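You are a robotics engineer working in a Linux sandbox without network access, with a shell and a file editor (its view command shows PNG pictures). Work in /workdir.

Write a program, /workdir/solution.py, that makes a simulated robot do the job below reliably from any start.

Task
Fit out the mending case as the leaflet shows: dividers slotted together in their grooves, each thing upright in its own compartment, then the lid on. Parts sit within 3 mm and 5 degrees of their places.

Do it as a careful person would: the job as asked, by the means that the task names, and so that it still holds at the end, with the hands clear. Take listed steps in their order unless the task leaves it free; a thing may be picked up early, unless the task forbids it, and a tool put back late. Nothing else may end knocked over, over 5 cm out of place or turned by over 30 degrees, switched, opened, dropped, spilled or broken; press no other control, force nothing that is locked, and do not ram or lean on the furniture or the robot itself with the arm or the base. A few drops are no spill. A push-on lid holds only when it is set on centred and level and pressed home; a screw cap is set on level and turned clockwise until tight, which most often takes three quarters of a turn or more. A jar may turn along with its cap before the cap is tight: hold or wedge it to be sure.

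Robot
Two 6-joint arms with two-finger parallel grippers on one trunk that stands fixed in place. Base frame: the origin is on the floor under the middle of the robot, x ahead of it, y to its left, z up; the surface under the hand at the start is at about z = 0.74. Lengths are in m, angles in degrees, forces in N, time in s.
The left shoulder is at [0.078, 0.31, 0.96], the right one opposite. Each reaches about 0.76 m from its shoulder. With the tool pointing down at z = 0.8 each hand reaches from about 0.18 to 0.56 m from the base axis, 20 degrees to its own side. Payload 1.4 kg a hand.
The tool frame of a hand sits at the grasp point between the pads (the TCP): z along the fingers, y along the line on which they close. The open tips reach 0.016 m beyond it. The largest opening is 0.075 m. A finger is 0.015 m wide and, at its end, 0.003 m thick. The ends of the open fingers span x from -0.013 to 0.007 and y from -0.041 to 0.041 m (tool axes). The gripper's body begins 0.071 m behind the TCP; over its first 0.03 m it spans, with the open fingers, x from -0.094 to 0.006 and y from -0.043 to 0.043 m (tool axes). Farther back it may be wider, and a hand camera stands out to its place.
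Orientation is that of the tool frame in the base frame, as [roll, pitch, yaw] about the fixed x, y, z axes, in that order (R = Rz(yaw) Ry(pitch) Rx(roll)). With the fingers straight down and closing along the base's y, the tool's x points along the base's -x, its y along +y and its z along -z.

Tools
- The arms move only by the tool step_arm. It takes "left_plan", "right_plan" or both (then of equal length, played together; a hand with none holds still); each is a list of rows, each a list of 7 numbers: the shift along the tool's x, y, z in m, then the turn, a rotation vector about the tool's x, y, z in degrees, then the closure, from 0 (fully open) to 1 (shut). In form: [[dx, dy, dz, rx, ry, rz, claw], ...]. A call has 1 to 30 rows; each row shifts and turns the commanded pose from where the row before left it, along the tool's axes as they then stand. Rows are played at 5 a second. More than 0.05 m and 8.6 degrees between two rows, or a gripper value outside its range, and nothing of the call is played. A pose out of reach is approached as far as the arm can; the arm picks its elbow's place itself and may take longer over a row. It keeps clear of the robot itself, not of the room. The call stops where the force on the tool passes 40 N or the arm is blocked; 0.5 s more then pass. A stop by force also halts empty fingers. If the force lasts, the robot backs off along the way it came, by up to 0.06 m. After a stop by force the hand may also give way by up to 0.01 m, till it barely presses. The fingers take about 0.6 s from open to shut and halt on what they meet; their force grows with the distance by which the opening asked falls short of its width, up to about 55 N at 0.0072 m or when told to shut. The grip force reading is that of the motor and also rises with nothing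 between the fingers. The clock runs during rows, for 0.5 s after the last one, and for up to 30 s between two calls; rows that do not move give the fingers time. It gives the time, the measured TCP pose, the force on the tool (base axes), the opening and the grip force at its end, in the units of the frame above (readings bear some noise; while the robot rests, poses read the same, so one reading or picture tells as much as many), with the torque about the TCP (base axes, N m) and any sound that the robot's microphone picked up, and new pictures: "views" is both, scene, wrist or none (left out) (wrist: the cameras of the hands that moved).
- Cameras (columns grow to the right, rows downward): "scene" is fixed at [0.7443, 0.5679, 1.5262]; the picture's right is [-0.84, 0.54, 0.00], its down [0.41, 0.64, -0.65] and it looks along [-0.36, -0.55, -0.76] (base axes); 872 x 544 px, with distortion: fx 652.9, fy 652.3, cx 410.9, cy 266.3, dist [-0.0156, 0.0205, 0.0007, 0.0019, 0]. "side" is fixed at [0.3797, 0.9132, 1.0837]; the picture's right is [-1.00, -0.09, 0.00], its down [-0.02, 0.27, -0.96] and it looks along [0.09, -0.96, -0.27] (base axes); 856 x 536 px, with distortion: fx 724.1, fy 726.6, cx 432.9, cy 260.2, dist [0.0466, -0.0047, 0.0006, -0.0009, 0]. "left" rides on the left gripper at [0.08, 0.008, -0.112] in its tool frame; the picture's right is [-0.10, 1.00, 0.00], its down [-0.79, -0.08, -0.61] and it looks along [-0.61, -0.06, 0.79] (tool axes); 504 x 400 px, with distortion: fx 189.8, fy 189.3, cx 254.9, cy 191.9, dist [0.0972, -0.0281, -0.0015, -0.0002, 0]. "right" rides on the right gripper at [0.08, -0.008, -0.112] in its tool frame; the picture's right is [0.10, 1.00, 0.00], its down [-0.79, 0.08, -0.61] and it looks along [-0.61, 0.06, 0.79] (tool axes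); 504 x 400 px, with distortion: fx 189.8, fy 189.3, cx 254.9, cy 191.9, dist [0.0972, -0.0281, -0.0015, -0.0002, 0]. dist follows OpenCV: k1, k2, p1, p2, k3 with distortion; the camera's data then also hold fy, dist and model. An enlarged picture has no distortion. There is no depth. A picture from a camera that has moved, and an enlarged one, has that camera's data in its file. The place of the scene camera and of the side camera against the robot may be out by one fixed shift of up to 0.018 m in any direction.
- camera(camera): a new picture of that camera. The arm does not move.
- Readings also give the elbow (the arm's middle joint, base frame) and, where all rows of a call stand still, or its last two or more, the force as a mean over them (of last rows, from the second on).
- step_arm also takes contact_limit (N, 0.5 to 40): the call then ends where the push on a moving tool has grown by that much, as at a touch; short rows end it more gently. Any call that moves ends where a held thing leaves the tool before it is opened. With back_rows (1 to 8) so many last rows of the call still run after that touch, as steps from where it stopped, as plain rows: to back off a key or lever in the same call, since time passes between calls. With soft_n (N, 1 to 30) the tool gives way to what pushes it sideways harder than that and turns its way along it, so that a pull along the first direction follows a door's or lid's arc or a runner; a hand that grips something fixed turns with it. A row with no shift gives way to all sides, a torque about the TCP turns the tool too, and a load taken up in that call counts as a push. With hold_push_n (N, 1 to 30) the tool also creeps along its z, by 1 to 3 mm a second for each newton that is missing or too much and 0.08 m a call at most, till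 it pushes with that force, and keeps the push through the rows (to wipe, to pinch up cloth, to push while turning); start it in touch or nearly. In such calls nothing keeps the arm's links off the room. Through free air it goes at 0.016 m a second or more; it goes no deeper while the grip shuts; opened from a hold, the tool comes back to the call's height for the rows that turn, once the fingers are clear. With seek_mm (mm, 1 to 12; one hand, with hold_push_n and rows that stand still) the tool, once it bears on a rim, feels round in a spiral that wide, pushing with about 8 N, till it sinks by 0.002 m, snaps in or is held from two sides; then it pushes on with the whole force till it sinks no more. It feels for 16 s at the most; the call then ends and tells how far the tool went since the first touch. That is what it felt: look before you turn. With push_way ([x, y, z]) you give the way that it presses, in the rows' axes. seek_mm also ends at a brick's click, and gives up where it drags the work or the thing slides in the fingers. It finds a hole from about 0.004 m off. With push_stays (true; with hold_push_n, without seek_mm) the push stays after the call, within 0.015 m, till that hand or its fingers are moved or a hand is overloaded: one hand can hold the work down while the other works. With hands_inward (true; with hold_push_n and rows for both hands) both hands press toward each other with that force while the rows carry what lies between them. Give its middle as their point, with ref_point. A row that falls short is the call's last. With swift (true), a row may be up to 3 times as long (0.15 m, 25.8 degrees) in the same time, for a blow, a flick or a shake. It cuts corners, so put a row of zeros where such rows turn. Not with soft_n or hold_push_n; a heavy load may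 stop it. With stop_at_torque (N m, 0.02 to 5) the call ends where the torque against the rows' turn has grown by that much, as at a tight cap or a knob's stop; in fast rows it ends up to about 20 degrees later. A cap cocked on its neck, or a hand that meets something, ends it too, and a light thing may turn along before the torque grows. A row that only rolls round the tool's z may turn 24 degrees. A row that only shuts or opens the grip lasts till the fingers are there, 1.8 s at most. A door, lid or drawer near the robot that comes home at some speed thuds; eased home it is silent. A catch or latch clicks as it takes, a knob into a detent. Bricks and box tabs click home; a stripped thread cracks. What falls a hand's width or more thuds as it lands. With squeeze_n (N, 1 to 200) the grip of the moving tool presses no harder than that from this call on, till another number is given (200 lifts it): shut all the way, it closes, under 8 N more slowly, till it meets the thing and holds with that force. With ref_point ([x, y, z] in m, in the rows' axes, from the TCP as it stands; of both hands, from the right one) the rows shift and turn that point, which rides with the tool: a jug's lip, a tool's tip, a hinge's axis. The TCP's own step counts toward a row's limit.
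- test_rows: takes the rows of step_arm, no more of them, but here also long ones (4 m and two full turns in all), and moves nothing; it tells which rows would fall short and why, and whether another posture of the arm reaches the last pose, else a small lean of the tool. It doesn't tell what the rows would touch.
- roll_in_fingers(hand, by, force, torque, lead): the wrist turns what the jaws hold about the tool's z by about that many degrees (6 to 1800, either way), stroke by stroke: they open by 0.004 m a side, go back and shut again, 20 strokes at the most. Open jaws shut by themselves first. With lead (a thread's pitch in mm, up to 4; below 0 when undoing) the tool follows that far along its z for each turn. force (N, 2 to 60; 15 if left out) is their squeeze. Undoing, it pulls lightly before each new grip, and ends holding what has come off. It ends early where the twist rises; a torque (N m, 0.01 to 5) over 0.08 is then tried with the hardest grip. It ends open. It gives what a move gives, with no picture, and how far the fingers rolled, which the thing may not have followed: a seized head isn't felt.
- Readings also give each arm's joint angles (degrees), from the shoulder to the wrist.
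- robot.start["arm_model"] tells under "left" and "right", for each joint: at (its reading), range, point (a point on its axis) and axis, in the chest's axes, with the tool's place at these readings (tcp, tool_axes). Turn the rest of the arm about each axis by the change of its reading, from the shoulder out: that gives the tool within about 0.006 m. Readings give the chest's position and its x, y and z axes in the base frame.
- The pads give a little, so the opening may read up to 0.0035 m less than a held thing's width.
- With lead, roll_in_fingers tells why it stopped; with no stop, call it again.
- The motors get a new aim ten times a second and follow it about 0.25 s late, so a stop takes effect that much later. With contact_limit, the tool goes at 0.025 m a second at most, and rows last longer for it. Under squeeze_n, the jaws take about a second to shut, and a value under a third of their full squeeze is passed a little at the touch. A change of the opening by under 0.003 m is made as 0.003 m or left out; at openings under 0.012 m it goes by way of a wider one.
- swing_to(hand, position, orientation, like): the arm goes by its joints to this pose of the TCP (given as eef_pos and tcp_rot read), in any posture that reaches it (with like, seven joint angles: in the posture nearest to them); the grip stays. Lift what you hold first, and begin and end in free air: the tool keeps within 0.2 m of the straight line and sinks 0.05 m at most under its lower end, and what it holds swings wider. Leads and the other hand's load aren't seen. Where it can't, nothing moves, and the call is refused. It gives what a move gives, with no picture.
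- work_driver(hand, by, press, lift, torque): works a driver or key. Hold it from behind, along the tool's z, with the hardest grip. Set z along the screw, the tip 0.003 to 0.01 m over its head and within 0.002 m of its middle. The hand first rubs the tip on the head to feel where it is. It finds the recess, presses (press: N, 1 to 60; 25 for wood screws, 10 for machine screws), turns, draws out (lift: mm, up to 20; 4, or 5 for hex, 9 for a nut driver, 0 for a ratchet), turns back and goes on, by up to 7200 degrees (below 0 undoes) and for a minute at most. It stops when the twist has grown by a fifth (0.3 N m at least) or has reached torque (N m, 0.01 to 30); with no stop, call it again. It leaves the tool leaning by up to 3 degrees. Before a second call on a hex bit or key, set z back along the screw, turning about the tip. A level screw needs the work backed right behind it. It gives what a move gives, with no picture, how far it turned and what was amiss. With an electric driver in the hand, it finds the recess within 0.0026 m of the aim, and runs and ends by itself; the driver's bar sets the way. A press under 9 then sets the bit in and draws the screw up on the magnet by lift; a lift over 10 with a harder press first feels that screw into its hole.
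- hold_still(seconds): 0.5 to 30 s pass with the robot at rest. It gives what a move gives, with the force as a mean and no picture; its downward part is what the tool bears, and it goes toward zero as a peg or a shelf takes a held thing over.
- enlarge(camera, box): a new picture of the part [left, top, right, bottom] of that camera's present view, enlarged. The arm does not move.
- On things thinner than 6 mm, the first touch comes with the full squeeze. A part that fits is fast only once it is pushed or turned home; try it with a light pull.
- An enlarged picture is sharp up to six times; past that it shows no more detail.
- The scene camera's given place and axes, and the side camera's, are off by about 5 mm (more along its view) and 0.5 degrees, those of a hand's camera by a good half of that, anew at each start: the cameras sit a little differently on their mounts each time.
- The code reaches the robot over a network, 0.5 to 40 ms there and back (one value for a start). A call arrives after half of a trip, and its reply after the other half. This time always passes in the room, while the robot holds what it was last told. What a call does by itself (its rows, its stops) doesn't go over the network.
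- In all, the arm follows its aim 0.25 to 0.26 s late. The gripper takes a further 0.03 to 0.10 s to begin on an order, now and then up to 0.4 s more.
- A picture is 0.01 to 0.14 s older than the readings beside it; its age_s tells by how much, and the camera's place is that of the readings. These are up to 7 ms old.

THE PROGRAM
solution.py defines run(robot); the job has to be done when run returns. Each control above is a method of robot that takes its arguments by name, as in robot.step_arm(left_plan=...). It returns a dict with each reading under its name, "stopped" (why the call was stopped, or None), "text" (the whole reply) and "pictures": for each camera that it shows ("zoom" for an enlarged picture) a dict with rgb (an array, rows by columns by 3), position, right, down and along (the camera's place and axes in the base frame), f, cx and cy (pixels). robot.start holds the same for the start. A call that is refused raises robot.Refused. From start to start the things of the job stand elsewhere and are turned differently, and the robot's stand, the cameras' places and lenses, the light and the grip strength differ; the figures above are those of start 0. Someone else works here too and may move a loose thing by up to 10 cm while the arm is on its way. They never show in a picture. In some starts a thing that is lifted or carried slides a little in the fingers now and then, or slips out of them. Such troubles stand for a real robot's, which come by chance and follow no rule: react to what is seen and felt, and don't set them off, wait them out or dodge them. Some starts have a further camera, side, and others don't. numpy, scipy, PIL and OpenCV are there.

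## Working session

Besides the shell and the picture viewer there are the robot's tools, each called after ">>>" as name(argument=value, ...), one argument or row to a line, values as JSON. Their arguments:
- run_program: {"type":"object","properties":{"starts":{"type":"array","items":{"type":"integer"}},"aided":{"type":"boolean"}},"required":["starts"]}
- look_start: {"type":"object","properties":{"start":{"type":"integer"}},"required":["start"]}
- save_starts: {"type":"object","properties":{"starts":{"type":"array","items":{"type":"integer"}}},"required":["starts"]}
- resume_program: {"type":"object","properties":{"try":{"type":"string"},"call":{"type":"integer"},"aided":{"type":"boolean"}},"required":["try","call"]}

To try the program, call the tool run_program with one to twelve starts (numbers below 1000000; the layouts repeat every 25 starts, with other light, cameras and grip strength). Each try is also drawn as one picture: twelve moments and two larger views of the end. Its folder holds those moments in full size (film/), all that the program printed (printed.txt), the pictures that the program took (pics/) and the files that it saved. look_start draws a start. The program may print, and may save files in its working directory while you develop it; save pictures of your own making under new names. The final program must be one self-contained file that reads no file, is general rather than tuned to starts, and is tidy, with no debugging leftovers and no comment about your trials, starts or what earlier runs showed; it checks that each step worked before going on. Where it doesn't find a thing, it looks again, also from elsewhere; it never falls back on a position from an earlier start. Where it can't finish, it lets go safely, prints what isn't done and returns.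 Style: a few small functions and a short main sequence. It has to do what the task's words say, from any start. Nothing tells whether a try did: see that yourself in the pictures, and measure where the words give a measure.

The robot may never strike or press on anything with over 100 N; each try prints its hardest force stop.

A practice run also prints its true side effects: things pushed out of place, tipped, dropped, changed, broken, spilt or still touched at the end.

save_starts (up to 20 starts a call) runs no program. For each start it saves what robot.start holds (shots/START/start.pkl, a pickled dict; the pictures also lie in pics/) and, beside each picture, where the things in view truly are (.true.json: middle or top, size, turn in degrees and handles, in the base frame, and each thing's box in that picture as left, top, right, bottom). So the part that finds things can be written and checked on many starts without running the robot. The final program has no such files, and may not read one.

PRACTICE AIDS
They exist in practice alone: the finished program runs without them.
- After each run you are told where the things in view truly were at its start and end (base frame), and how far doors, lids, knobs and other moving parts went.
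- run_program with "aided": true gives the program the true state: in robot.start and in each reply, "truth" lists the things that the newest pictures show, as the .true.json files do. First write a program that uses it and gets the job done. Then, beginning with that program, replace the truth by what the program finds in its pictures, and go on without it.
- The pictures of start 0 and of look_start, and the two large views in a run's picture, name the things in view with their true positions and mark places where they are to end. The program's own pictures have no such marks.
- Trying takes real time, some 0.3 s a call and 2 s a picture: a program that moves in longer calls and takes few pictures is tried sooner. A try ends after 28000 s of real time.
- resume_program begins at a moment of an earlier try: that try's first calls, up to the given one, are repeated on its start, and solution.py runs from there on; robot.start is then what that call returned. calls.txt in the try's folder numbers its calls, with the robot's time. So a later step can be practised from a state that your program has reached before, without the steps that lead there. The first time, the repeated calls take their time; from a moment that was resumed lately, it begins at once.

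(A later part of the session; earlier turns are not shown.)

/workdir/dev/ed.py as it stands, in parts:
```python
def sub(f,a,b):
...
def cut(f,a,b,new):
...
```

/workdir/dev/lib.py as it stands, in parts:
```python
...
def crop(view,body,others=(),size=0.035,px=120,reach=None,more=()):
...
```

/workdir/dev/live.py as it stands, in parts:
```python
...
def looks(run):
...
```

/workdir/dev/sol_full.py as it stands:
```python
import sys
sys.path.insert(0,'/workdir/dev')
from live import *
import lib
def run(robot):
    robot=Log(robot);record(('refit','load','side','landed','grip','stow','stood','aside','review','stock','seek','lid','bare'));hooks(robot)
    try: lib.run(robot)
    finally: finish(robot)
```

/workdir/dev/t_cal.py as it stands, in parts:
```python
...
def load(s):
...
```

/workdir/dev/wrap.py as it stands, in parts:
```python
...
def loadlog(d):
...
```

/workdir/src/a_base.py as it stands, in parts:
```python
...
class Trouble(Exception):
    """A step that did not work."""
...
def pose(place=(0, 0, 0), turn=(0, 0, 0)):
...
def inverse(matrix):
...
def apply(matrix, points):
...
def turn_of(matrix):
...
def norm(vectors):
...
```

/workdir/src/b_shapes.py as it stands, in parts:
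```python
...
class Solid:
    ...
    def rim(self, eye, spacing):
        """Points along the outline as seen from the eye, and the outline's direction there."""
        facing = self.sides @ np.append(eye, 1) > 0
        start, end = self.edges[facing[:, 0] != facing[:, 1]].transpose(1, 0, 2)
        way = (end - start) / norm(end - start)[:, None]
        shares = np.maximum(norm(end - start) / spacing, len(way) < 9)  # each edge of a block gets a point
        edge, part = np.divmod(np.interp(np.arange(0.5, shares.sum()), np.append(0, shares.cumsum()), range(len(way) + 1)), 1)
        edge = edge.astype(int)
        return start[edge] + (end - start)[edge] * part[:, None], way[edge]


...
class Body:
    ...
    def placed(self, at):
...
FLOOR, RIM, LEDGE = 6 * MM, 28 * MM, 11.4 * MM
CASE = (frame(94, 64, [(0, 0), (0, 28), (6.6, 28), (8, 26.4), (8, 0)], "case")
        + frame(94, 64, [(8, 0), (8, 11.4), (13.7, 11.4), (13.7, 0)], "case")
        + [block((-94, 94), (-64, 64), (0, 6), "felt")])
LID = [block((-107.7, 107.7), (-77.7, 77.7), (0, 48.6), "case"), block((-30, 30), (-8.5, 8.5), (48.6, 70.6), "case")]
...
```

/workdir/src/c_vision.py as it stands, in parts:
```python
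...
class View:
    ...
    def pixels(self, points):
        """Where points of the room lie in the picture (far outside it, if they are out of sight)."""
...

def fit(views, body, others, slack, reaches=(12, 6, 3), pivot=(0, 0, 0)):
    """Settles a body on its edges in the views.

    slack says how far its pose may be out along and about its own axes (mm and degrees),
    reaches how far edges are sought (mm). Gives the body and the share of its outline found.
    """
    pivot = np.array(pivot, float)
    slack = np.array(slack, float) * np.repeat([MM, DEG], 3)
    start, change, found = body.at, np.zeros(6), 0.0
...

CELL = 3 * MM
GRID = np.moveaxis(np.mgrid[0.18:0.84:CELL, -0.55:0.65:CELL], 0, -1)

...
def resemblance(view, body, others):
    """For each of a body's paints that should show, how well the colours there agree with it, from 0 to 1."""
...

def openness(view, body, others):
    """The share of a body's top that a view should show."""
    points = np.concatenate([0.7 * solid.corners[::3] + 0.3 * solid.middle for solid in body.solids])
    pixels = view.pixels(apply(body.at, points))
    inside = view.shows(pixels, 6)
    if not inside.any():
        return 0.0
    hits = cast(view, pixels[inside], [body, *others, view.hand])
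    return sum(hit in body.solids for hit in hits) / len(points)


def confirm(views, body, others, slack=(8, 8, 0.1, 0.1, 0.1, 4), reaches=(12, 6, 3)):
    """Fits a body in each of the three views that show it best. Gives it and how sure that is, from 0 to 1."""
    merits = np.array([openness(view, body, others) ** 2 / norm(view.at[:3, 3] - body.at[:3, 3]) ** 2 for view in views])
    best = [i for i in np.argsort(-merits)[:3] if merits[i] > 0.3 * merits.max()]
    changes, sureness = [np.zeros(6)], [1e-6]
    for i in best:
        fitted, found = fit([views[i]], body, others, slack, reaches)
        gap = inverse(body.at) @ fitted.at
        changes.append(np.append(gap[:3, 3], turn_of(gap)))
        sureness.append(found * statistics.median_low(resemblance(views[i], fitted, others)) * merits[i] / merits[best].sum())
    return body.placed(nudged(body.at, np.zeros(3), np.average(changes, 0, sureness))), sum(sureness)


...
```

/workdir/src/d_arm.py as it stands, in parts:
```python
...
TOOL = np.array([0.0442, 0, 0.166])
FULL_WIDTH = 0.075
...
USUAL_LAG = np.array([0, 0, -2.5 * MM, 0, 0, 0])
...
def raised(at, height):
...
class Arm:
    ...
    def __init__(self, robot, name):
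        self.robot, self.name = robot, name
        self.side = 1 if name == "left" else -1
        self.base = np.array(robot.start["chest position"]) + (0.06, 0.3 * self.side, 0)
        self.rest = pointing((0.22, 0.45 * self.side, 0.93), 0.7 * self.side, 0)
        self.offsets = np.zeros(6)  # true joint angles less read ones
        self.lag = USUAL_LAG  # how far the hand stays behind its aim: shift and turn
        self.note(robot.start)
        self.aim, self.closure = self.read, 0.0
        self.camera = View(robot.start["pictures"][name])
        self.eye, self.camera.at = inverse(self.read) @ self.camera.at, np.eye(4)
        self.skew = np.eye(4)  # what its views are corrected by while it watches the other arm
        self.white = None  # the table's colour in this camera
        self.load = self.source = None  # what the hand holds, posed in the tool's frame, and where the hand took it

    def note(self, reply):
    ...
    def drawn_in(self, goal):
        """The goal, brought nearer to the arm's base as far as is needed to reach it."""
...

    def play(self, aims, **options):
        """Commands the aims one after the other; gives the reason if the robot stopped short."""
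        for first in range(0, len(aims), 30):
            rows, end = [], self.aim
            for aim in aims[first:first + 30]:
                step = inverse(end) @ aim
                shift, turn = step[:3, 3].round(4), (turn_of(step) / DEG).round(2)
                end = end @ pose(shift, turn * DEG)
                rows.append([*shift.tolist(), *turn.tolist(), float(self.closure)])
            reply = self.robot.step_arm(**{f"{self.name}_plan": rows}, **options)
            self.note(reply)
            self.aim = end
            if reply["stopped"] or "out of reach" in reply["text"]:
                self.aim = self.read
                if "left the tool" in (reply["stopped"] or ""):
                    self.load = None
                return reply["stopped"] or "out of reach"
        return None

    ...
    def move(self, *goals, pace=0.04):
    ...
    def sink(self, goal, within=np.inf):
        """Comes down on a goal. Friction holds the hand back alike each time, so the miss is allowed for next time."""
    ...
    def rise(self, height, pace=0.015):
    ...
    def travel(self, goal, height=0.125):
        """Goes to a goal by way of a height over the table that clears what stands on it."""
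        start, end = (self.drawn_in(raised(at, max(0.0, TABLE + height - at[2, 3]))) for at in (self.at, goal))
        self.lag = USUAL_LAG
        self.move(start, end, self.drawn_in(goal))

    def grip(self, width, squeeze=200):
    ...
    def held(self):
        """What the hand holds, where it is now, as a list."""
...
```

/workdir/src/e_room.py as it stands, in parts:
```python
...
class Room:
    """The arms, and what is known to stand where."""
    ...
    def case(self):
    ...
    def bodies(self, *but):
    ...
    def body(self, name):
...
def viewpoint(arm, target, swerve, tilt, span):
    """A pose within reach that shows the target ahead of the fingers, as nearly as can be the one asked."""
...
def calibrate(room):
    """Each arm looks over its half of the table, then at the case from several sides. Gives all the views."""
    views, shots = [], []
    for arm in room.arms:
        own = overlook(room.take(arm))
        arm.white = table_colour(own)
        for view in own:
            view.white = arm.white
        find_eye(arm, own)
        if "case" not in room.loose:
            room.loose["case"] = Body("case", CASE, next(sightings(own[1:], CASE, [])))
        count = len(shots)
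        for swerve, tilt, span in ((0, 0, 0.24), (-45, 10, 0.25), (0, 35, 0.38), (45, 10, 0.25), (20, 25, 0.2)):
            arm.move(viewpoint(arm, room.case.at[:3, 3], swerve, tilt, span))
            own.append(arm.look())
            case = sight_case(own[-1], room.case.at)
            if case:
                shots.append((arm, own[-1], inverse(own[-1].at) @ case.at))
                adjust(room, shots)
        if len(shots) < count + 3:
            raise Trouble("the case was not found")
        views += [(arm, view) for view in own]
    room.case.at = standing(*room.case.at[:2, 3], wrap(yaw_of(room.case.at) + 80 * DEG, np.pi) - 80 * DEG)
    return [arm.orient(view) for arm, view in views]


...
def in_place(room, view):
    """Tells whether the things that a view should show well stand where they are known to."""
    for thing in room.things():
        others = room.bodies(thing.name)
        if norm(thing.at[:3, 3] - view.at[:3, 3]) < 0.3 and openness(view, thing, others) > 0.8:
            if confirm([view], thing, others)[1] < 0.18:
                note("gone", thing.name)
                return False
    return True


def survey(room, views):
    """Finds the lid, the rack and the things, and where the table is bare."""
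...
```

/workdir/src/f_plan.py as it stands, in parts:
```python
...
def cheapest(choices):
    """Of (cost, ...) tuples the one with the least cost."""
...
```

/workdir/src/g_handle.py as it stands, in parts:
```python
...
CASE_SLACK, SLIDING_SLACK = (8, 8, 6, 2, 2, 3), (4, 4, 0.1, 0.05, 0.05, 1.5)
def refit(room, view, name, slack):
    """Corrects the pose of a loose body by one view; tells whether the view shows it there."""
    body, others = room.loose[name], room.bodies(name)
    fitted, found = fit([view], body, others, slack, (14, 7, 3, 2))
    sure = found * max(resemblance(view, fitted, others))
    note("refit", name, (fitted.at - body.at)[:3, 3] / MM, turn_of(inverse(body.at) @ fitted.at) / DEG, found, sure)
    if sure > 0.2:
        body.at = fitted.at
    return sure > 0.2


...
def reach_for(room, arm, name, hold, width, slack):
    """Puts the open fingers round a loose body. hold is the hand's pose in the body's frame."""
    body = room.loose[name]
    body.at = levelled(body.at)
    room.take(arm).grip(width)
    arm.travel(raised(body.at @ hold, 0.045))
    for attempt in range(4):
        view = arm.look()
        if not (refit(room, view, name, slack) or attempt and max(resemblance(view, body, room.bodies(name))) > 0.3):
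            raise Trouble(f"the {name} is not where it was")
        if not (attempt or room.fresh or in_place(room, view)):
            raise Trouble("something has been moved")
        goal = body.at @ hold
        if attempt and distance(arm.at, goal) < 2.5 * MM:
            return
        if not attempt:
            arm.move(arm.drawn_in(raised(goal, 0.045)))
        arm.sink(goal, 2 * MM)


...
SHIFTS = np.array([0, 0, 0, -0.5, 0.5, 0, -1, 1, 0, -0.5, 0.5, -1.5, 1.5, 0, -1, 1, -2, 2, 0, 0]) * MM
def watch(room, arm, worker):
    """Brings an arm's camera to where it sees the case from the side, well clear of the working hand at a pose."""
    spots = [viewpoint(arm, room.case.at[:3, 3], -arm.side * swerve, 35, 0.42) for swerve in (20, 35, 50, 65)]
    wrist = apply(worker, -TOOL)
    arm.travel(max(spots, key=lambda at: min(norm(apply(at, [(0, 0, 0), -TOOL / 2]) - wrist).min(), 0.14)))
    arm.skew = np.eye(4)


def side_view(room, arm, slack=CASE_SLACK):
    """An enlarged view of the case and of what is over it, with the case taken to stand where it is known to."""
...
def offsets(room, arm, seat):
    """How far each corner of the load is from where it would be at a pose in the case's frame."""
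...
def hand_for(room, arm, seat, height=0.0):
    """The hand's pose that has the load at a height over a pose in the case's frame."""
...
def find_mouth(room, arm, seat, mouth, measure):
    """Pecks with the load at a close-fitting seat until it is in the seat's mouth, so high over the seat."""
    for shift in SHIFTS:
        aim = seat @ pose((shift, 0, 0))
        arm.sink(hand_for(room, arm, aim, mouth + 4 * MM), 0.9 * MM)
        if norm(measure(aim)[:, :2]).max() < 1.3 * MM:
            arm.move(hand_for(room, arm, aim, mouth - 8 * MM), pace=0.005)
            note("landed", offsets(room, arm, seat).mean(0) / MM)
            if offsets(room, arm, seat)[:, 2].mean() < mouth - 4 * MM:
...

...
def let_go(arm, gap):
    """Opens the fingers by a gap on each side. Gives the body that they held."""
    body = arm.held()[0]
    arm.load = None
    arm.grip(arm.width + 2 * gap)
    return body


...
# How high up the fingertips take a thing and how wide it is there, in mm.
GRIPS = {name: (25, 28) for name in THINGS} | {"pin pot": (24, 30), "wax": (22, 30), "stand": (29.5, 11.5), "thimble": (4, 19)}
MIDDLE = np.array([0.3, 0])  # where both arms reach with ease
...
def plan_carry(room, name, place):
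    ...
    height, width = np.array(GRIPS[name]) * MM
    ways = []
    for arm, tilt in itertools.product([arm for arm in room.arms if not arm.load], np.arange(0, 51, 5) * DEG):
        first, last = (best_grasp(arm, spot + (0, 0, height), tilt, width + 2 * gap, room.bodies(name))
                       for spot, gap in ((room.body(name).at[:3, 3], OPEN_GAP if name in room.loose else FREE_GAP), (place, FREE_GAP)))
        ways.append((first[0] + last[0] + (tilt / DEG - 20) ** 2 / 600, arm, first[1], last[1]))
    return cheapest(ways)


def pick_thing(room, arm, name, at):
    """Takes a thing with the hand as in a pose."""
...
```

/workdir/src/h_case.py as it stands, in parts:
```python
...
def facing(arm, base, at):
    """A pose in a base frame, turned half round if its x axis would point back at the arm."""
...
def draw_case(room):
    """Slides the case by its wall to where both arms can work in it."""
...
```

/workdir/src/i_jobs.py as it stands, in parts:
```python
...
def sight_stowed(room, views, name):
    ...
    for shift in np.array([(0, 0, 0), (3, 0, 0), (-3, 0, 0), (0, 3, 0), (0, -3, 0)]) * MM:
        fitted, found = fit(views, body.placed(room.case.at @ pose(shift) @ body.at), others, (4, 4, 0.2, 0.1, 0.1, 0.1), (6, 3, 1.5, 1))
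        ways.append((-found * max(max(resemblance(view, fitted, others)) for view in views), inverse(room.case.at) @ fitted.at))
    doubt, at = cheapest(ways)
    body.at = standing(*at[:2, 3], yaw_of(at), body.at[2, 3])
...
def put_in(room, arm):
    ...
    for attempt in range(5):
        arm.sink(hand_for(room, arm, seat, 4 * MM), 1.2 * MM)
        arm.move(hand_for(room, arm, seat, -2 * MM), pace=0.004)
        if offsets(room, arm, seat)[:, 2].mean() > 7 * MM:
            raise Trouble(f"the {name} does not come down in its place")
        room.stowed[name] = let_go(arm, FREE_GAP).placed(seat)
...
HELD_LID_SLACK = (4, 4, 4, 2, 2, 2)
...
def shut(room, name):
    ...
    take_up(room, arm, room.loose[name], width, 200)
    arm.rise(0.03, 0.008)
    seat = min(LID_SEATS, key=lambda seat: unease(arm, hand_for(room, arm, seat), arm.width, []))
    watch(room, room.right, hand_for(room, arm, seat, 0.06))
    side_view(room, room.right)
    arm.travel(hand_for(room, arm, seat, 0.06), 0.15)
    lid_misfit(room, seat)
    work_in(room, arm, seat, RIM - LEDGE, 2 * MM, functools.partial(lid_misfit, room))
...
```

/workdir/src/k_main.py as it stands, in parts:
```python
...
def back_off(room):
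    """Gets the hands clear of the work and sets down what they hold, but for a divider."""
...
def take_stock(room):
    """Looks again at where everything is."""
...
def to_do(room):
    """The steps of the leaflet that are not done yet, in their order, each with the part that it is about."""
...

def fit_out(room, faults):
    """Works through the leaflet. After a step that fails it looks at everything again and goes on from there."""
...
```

```bash
cd /workdir; dev/py - <<'EOF'
from live import *
from wrap import loadlog
import re
ims=[]
for run in('035_start104','035_start109','035_start100','033_start111'):
    S=looks(run);N=open('runs/'+run+'/notes.txt').read()
    for m in re.finditer(r'\[(\d+)\] gone ([a-z ]+)',N):
        v=S[int(m[1])];b=[b for b in v.bodies if b.name==m[2]][0];O=[o for o in v.bodies if o is not b]
        f,found=fit([v],b,O,(8,8,.1,.1,.1,4));T=min(v.truth,key=lambda t:norm(np.array(t['centre'][:2])-b.at[:2,3]))
        print(run,m[2],'found %.2f'%found,np.round(resemblance(v,f,O),2),(f.at-b.at)[:2,3]/MM,T['name'],(np.array(T['centre'][:2])-b.at[:2,3])/MM,'range %.2f'%norm(b.at[:3,3]-v.at[:3,3]),v.pixels(b.at[None,:3,3]))
        ims.append(crop(v,b,O,size=.05,px=220))
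cv2.imwrite('view/a.png',np.hstack(ims))
# opening discrepancies
d=[]
for run in glob.glob('runs/03[345]_*'):
    L=loadlog(run);last={}
    for i,(n,k,r) in enumerate(L):
        if n=='step_arm':
            a='left' if 'left_plan' in k else 'right';c=k[a+'_plan'][-1][6]
            if last.get(a)==1 and c<1: d.append((round((1-c)*75-r[a+'_gripper_width']*1000,1),run[-12:],i))
            last[a]=c
d.sort();print(len(d),d[:3],d[-12:])
EOF
```

```text
035_start104 blue wool found 0.72 [0.8  0.02] [3.44 4.58] blue darning wool [-2.05 -6.08] range 0.30 [[109.15 144.18]]
035_start104 blue wool found 0.62 [0.78 0.02] [2.69 2.64] blue darning wool [-2.07 -6.11] range 0.27 [[171.15 157.34]]
035_start104 blue wool found 0.69 [0.8  0.03] [4.58 0.74] blue darning wool [-2.22 -6.42] range 0.26 [[133.09 133.54]]
035_start104 blue wool found 0.78 [0.79 0.05] [3.01 1.16] blue darning wool [-2.13 -6.12] range 0.23 [[198.08 135.64]]
035_start109 blue wool found 0.93 [0.87 0.05] [ 2.98 -2.64] blue darning wool [-2.55  1.68] range 0.29 [[169.56 176.13]]
035_start109 needle case found 0.71 [0.24] [1.31 0.25] purple needle case [-4.92 -0.28] range 0.18 [[246.03  33.65]]
035_start100 grey wool found 0.71 [0.21 0.94] [-1.82 -2.53] grey darning wool [  2.69 -10.42] range 0.30 [[404.27 153.97]]
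033_start111 blue wool found 0.91 [0.83 0.1 ] [ 3.08 -6.17] blue darning wool [ 8.56 -0.32] range 0.30 [[154.42 174.34]]
599 [(-2.5, '035_start103', 834), (-0.5, '033_start115', 79), (-0.4, '033_start111', 134)] [(0.4, '035_start122', 76), (0.4, '035_start123', 531), (0.4, '035_start124', 155), (0.4, '035_start124', 601), (0.5, '034_start110', 629), (0.5, '034_start110', 711), (0.5, '034_start117', 52), (0.5, '035_start103', 135), (0.5, '035_start121', 93), (1.1, '035_start109', 354), (2.7, '035_start103', 446), (4.9, '035_start103', 461)]
```

View /workdir/view/a.png

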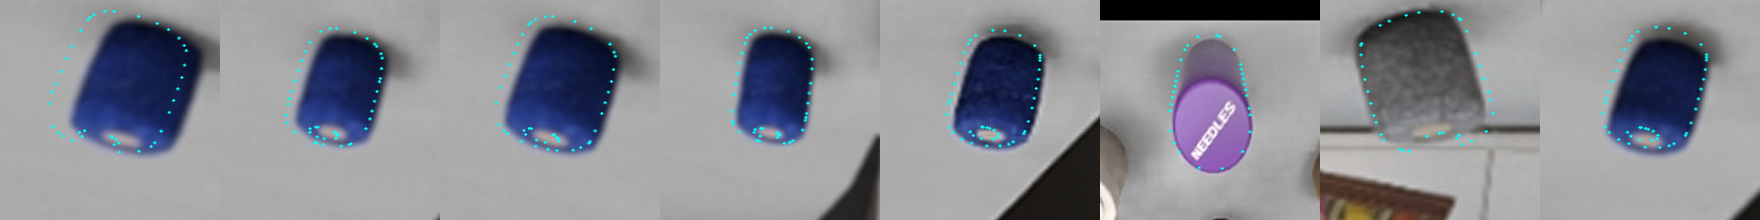

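```bash
cd /workdir; python3 - <<'EOF'
import sys;sys.path.insert(0,'dev')
from ed import *
# grazing faces of varnished wood mirror the table
sub('b_shapes.py','''        facing = self.sides @ np.append(eye, 1) > 0
        start, end = self.edges[facing[:, 0] != facing[:, 1]].transpose(1, 0, 2)
''','''        slants = self.sides @ np.append(eye, 1) / norm(eye - self.middle)
        least = 0.15 if self.paint == "case" else 0  # seen at a grazing angle, varnish mirrors the table
        start, end = self.edges[(slants.min(1) <= 0) & (slants.max(1) > least)].transpose(1, 0, 2)
''')
sub('c_vision.py','''def openness(''','''def recognise(view, body, others, slack, reaches=(14, 7, 3, 2)):
    """Fits a body that is expected in a view. Gives it and how sure that is, from 0 to 1."""
    fitted, found = fit([view], body, others, slack, reaches)
    return fitted, found * max(resemblance(view, fitted, others))


def openness(''')
sub('c_vision.py','''def recognise(view, body, others, slack, reaches=(14, 7, 3, 2)):
    """Fits a body that is expected in a view. Gives it and how sure that is, from 0 to 1."""
    fitted, found = fit([view], body, others, slack, reaches)
    return fitted, found * max(resemblance(view, fitted, others))
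''','''def recognise(views, body, others, slack, reaches=(14, 7, 3, 2)):
    """Fits a body that is expected in some views. Gives it and how sure that is, from 0 to 1."""
    fitted, found = fit(views, body, others, slack, reaches)
    return fitted, found * max(max(resemblance(view, fitted, others)) for view in views)
''')
sub('c_vision.py','''def confirm(views, body, others, slack=(8, 8, 0.1, 0.1, 0.1, 4), reaches=(12, 6, 3)):''','''def confirm(views, body, others):''')
sub('c_vision.py','fit([views[i]], body, others, slack, reaches)','fit([views[i]], body, others, STANDING_SLACK, (12, 6, 3))')
sub('c_vision.py','def fit(views, body, others, slack, reaches=(12, 6, 3), pivot','def fit(views, body, others, slack, reaches, pivot')
sub('c_vision.py','CELL = 3 * MM\n','STANDING_SLACK = (8, 8, 0.1, 0.1, 0.1, 4)\nCELL = 3 * MM\n')
sub('e_room.py','if confirm([view], thing, others)[1] < 0.18:','if recognise([view], thing, others, STANDING_SLACK)[1] < 0.1:')
sub('g_handle.py','''    body, others = room.loose[name], room.bodies(name)
    fitted, found = fit([view], body, others, slack, (14, 7, 3, 2))
    sure = found * max(resemblance(view, fitted, others))
    note("refit", name, (fitted.at - body.at)[:3, 3] / MM, turn_of(inverse(body.at) @ fitted.at) / DEG, found, sure)
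''','''    body = room.loose[name]
    fitted, sure = recognise([view], body, room.bodies(name), slack)
    note("refit", name, (fitted.at - body.at)[:3, 3] / MM, turn_of(inverse(body.at) @ fitted.at) / DEG, sure)
''')
sub('i_jobs.py','''        fitted, found = fit(views, body.placed(room.case.at @ pose(shift) @ body.at), others, (4, 4, 0.2, 0.1, 0.1, 0.1), (6, 3, 1.5, 1))
        ways.append((-found * max(max(resemblance(view, fitted, others)) for view in views), inverse(room.case.at) @ fitted.at))
''','''        start = body.placed(room.case.at @ pose(shift) @ body.at)
        fitted, sure = recognise(views, start, others, (4, 4, 0.2, 0.1, 0.1, 0.1), (6, 3, 1.5, 1))
        ways.append((-sure, inverse(room.case.at) @ fitted.at))
''')
# the way round the arm's own foot
sub('d_arm.py','''    def play(self, aims''','''    def aloft(self, at, height):
        """A pose moved up to a height over the table, and far enough from the arm's foot for the hand to turn."""
        out = (at[:3, 3] - self.base) * (1, 1, 0)
        return self.drawn_in(raised(pose(out * max(0, 0.225 / norm(out) - 1)) @ at, max(0, TABLE + height - at[2, 3])))

    def play(self, aims''')
sub('d_arm.py','''        start, end = (self.drawn_in(raised(at, max(0.0, TABLE + height - at[2, 3]))) for at in (self.at, goal))
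        self.lag = USUAL_LAG
        self.move(start, end, self.drawn_in(goal))
''','''        self.lag = USUAL_LAG
        self.move(self.aloft(self.at, height), self.aloft(goal, height), self.drawn_in(goal))
''')
sub('e_room.py','arm.move(viewpoint(arm, room.case.at[:3, 3], swerve, tilt, span))','arm.travel(viewpoint(arm, room.case.at[:3, 3], swerve, tilt, span))')
# watcher
cut('g_handle.py','    spots = [viewpoint(arm, room.case.at[:3, 3], -arm.side','    arm.skew = np.eye(4)','''    ways = []
    for swerve in range(15, 66, 10):
        at = viewpoint(arm, room.case.at[:3, 3], -arm.side * swerve, 35, 0.42)
        space = norm(apply(at, [(0, 0, 0), -TOOL / 2]) - apply(worker, -TOOL)).min()
        eye = (inverse(room.case.at) @ at @ arm.eye)[:3, 3]
        slants = (np.abs(eye[:2]) - (0.108, 0.078)) / norm(eye)
        ways.append((8 * max(0, 0.14 - space) + np.maximum(0, 0.14 - np.abs(slants - 0.12)).sum() + swerve / 1000, at))
    arm.travel(cheapest(ways)[1])
''')
sub('g_handle.py','''    """Brings an arm's camera to where it sees the case from the side, well clear of the working hand at a pose."""''','''    """Brings an arm's camera clear of the working hand's pose, to where it sees no side of the case at a grazing angle."""''')
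sub('g_handle.py','''    for shift in SHIFTS:
        aim''','''    for attempt, shift in enumerate(SHIFTS):
        aim''')
sub('g_handle.py','.max() < 1.3 * MM:','.max() < (1.3 + 0.08 * attempt) * MM:')
sub('g_handle.py','''    body = arm.held()[0]
    arm.load = None
    arm.grip(arm.width + 2 * gap)
    return body
''','''    body, width = arm.held()[0], min(arm.width + 2 * gap, FULL_WIDTH)
    arm.grip(width)
    if arm.load and arm.width < width - 2 * MM:
        arm.grip(0, 25)
        raise Trouble(f"the fingers have no room to let go of the {body.name}")
    arm.load = None
    return body
''')
sub('g_handle.py','"pin pot": (24, 30), "wax": (22, 30)','"pin pot": (25, 30), "wax": (24, 30)')
sub('i_jobs.py','''        arm.sink(hand_for(room, arm, seat, 4 * MM), 1.2 * MM)
        arm.move(hand_for(room, arm, seat, -2 * MM), pace=0.004)
        if offsets(room, arm, seat)[:, 2].mean() > 7 * MM:
''','''        tips = apply(seat @ inverse(arm.load.at), TIP)[2]
        height = max(-2 * MM, RIM + MM - tips)  # the fingers must open over the dividers
        arm.sink(hand_for(room, arm, seat, height + 6 * MM), 1.2 * MM)
        arm.move(hand_for(room, arm, seat, height), pace=0.004)
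        note("down", name, height / MM, offsets(room, arm, seat)[:, 2].mean() / MM, apply(inverse(room.case.at) @ arm.at, TIP)[2] / MM)
        if offsets(room, arm, seat)[:, 2].mean() > height + 9 * MM:
''')
sub('i_jobs.py','''    arm.rise(0.03, 0.008)
    seat = min(LID''','''    arm.rise(0.085, 0.01)
    seat = min(LID''')
sub('i_jobs.py','''    watch(room, room.right, hand_for(room, arm, seat, 0.06))
    side_view(room, room.right)
    arm.travel(hand_for(room, arm, seat, 0.06), 0.15)
''','''    watch(room, room.right, hand_for(room, arm, seat, 0.07))
    side_view(room, room.right)
    arm.travel(hand_for(room, arm, seat, 0.07), 0.16)
''')
cut('k_main.py','def fit_out(',None,'''def fit_out(room):
    """Works through what is left of the leaflet."""
    if room.bare is None:
        survey(room, calibrate(room))
    else:
        back_off(room)
        take_stock(room)
    if not room.stowed:
        draw_case(room)
    for step, name in to_do(room):
        step(room, name)
        room.fresh = False


def persist(robot, room, task, tries):
    """Tries a task until it works, so often at the most. Tells whether it did."""
    for _ in range(tries):
        try:
            task(room)
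            return True
        except (Trouble, robot.Refused) as fault:
            print(f"Setback: {fault}.")
    return False


def run(robot):
    room = Room(robot)
    if persist(robot, room, fit_out, 7):
        persist(robot, room, check_lid, 1)
    if not persist(robot, room, withdraw, 3):
        print("The hands could not be taken clear.")
    if to_do(room):
        print("Not in place: " + ", ".join(name for _, name in to_do(room)) + ".")
''')
EOF
sed -i "s/'seek','lid','bare'/'seek','lid','bare','down'/" dev/sol_full.py; cp dev/sol_full.py solution.py
dev/py - <<'EOF'
from live import *
print(CASE[0].rim(CASE[0].middle+1e-4,.005))
for run,idx in(('035_start121',range(163,183,2)),('033_start113',(170,171,173,181,183))):
  S=looks(run)
  for i in idx:
    v=S[i];B={b.name:b for b in v.bodies};C,l=B['case'],B['lid'];old=inverse(C.at)@l.at
    c,s=fit([v],C,[b for b in v.bodies if b is not C],SLIDING_SLACK,(14,7,3,2,1.5));f,s2=fit([v],l,[c],HELD_LID_SLACK,(8,4,2,1.5));r=inverse(c.at)@f.at
    print(i,old[:3,3]/MM,'->',r[:3,3]/MM,turn_of(r)/DEG,'case',(c.at-C.at)[:3,3]/MM,'%.2f %.2f'%(s,s2))
EOF
```

```text
(array([], shape=(0, 3), dtype=float64), array([], shape=(0, 3), dtype=float64))
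163 [-1.94 -0.45 33.  ] -> [-6.85 -2.29 34.25] [0.48 0.76 0.41] case [ 3.   -0.46 -0.01] 0.96 0.84
165 [ 1.48  2.14 30.86] -> [-0.31  0.54 31.92] [0.43 0.33 0.48] case [ 0.17 -0.02 -0.  ] 0.95 0.78
167 [ 1.03 -0.14 31.88] -> [-0.26 -1.73 32.98] [-0.33 -0.15 -0.09] case [-0.38  0.05  0.  ] 0.93 0.78
169 [-2.76 -0.4  33.2 ] -> [-4.23 -1.8  34.12] [-0.41 -0.34 -0.75] case [ 0.12 -0.01 -0.  ] 0.95 0.83
171 [-2.44 -1.39 35.14] -> [-4.04 -2.66 36.01] [-0.73 -0.42 -0.67] case [ 0.27 -0.04 -0.  ] 0.95 0.80
173 [ 0.66  0.18 33.02] -> [-1.12 -1.31 34.05] [-0.14 -0.27 -0.26] case [ 0.17 -0.02 -0.  ] 0.95 0.81
175 [ 3.82  0.79 29.91] -> [ 2.12 -0.76 30.95] [0.1  0.31 0.58] case [ 0.12 -0.02 -0.  ] 0.95 0.77
177 [ 0.95  0.5  30.38] -> [-0.83 -1.11 31.45] [-0.09  0.48  0.33] case [ 0.15 -0.01 -0.  ] 0.97 0.80
179 [-2.5  -0.18 31.76] -> [-4.88 -1.6  32.72] [-0.48 -0.09 -0.36] case [ 0.98 -0.16 -0.  ] 0.97 0.81
181 [-1.89  0.05 31.85] -> [-2.59 -1.37 32.83] [-0.29 -0.2  -0.22] case [-0.79  0.12  0.  ] 0.95 0.79
170 [-1.88  0.31 34.99] -> [-2.13  2.47 34.91] [  0.01   0.48 178.97] case [-2.04 -0.14  0.03] 0.70 0.54
171 [ 1.2  -1.63 27.82] -> [ 1.17  0.4  27.79] [ -0.7    0.33 179.49] case [-2.    0.09  0.03] 0.69 0.60
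173 [ 0.84 -3.12 32.21] -> [ 0.66 -0.83 32.14] [ -0.19   5.77 179.13] case [-2.21  0.02  0.03] 0.70 0.63
181 [ 1.5  -0.63 34.32] -> [ 1.35  1.38 34.31] [  0.88   0.88 178.92] case [-2.01 -0.06  0.03] 0.73 0.59
183 [ 1.32 -0.86 12.77] -> [ 1.24  0.76 12.7 ] [   1.91   -2.31 -179.19] case [-1.53  0.06  0.03] 0.63 0.67
```

```bash
cd /workdir && ls && ls dev src && wc -l src/* && cat solution.py
```

```text
dev
pics
runs
shots
solution.py
src
start0
view
dev:
__pycache__
an_lid.py
an_notes.py
an_stood.py
build.py
calls.py
col1.py
col2.py
col3.py
col4.py
col5.py
common.py
ed.py
err1.pkl
err1.py
err2.py
err3.py
err4.pkl
err4.py
err5.py
exp0.py
fitcase.py
fitcase2.py
geo.py
kin.py
lagan.py
lib.py
live.py
mkviews.py
mont.py
moves.py
py
rect.py
rep.py
show.py
sol_div.py
sol_full.py
t_all.py
t_cal.py
t_find.py
t_plan.py
t_survey.py
top.py
wrap.py

src:
a_base.py
b_shapes.py
c_vision.py
d_arm.py
e_room.py
f_plan.py
g_handle.py
h_case.py
i_jobs.py
k_main.py
   73 src/a_base.py
  133 src/b_shapes.py
  353 src/c_vision.py
  204 src/d_arm.py
  179 src/e_room.py
   67 src/f_plan.py
  244 src/g_handle.py
  142 src/h_case.py
  198 src/i_jobs.py
   97 src/k_main.py
 1690 total
import sys
sys.path.insert(0,'/workdir/dev')
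from live import *
import lib
def run(robot):
    robot=Log(robot);record(('refit','load','side','landed','grip','stow','stood','aside','review','stock','seek','lid','bare','down'));hooks(robot)
    try: lib.run(robot)
    finally: finish(robot)
```

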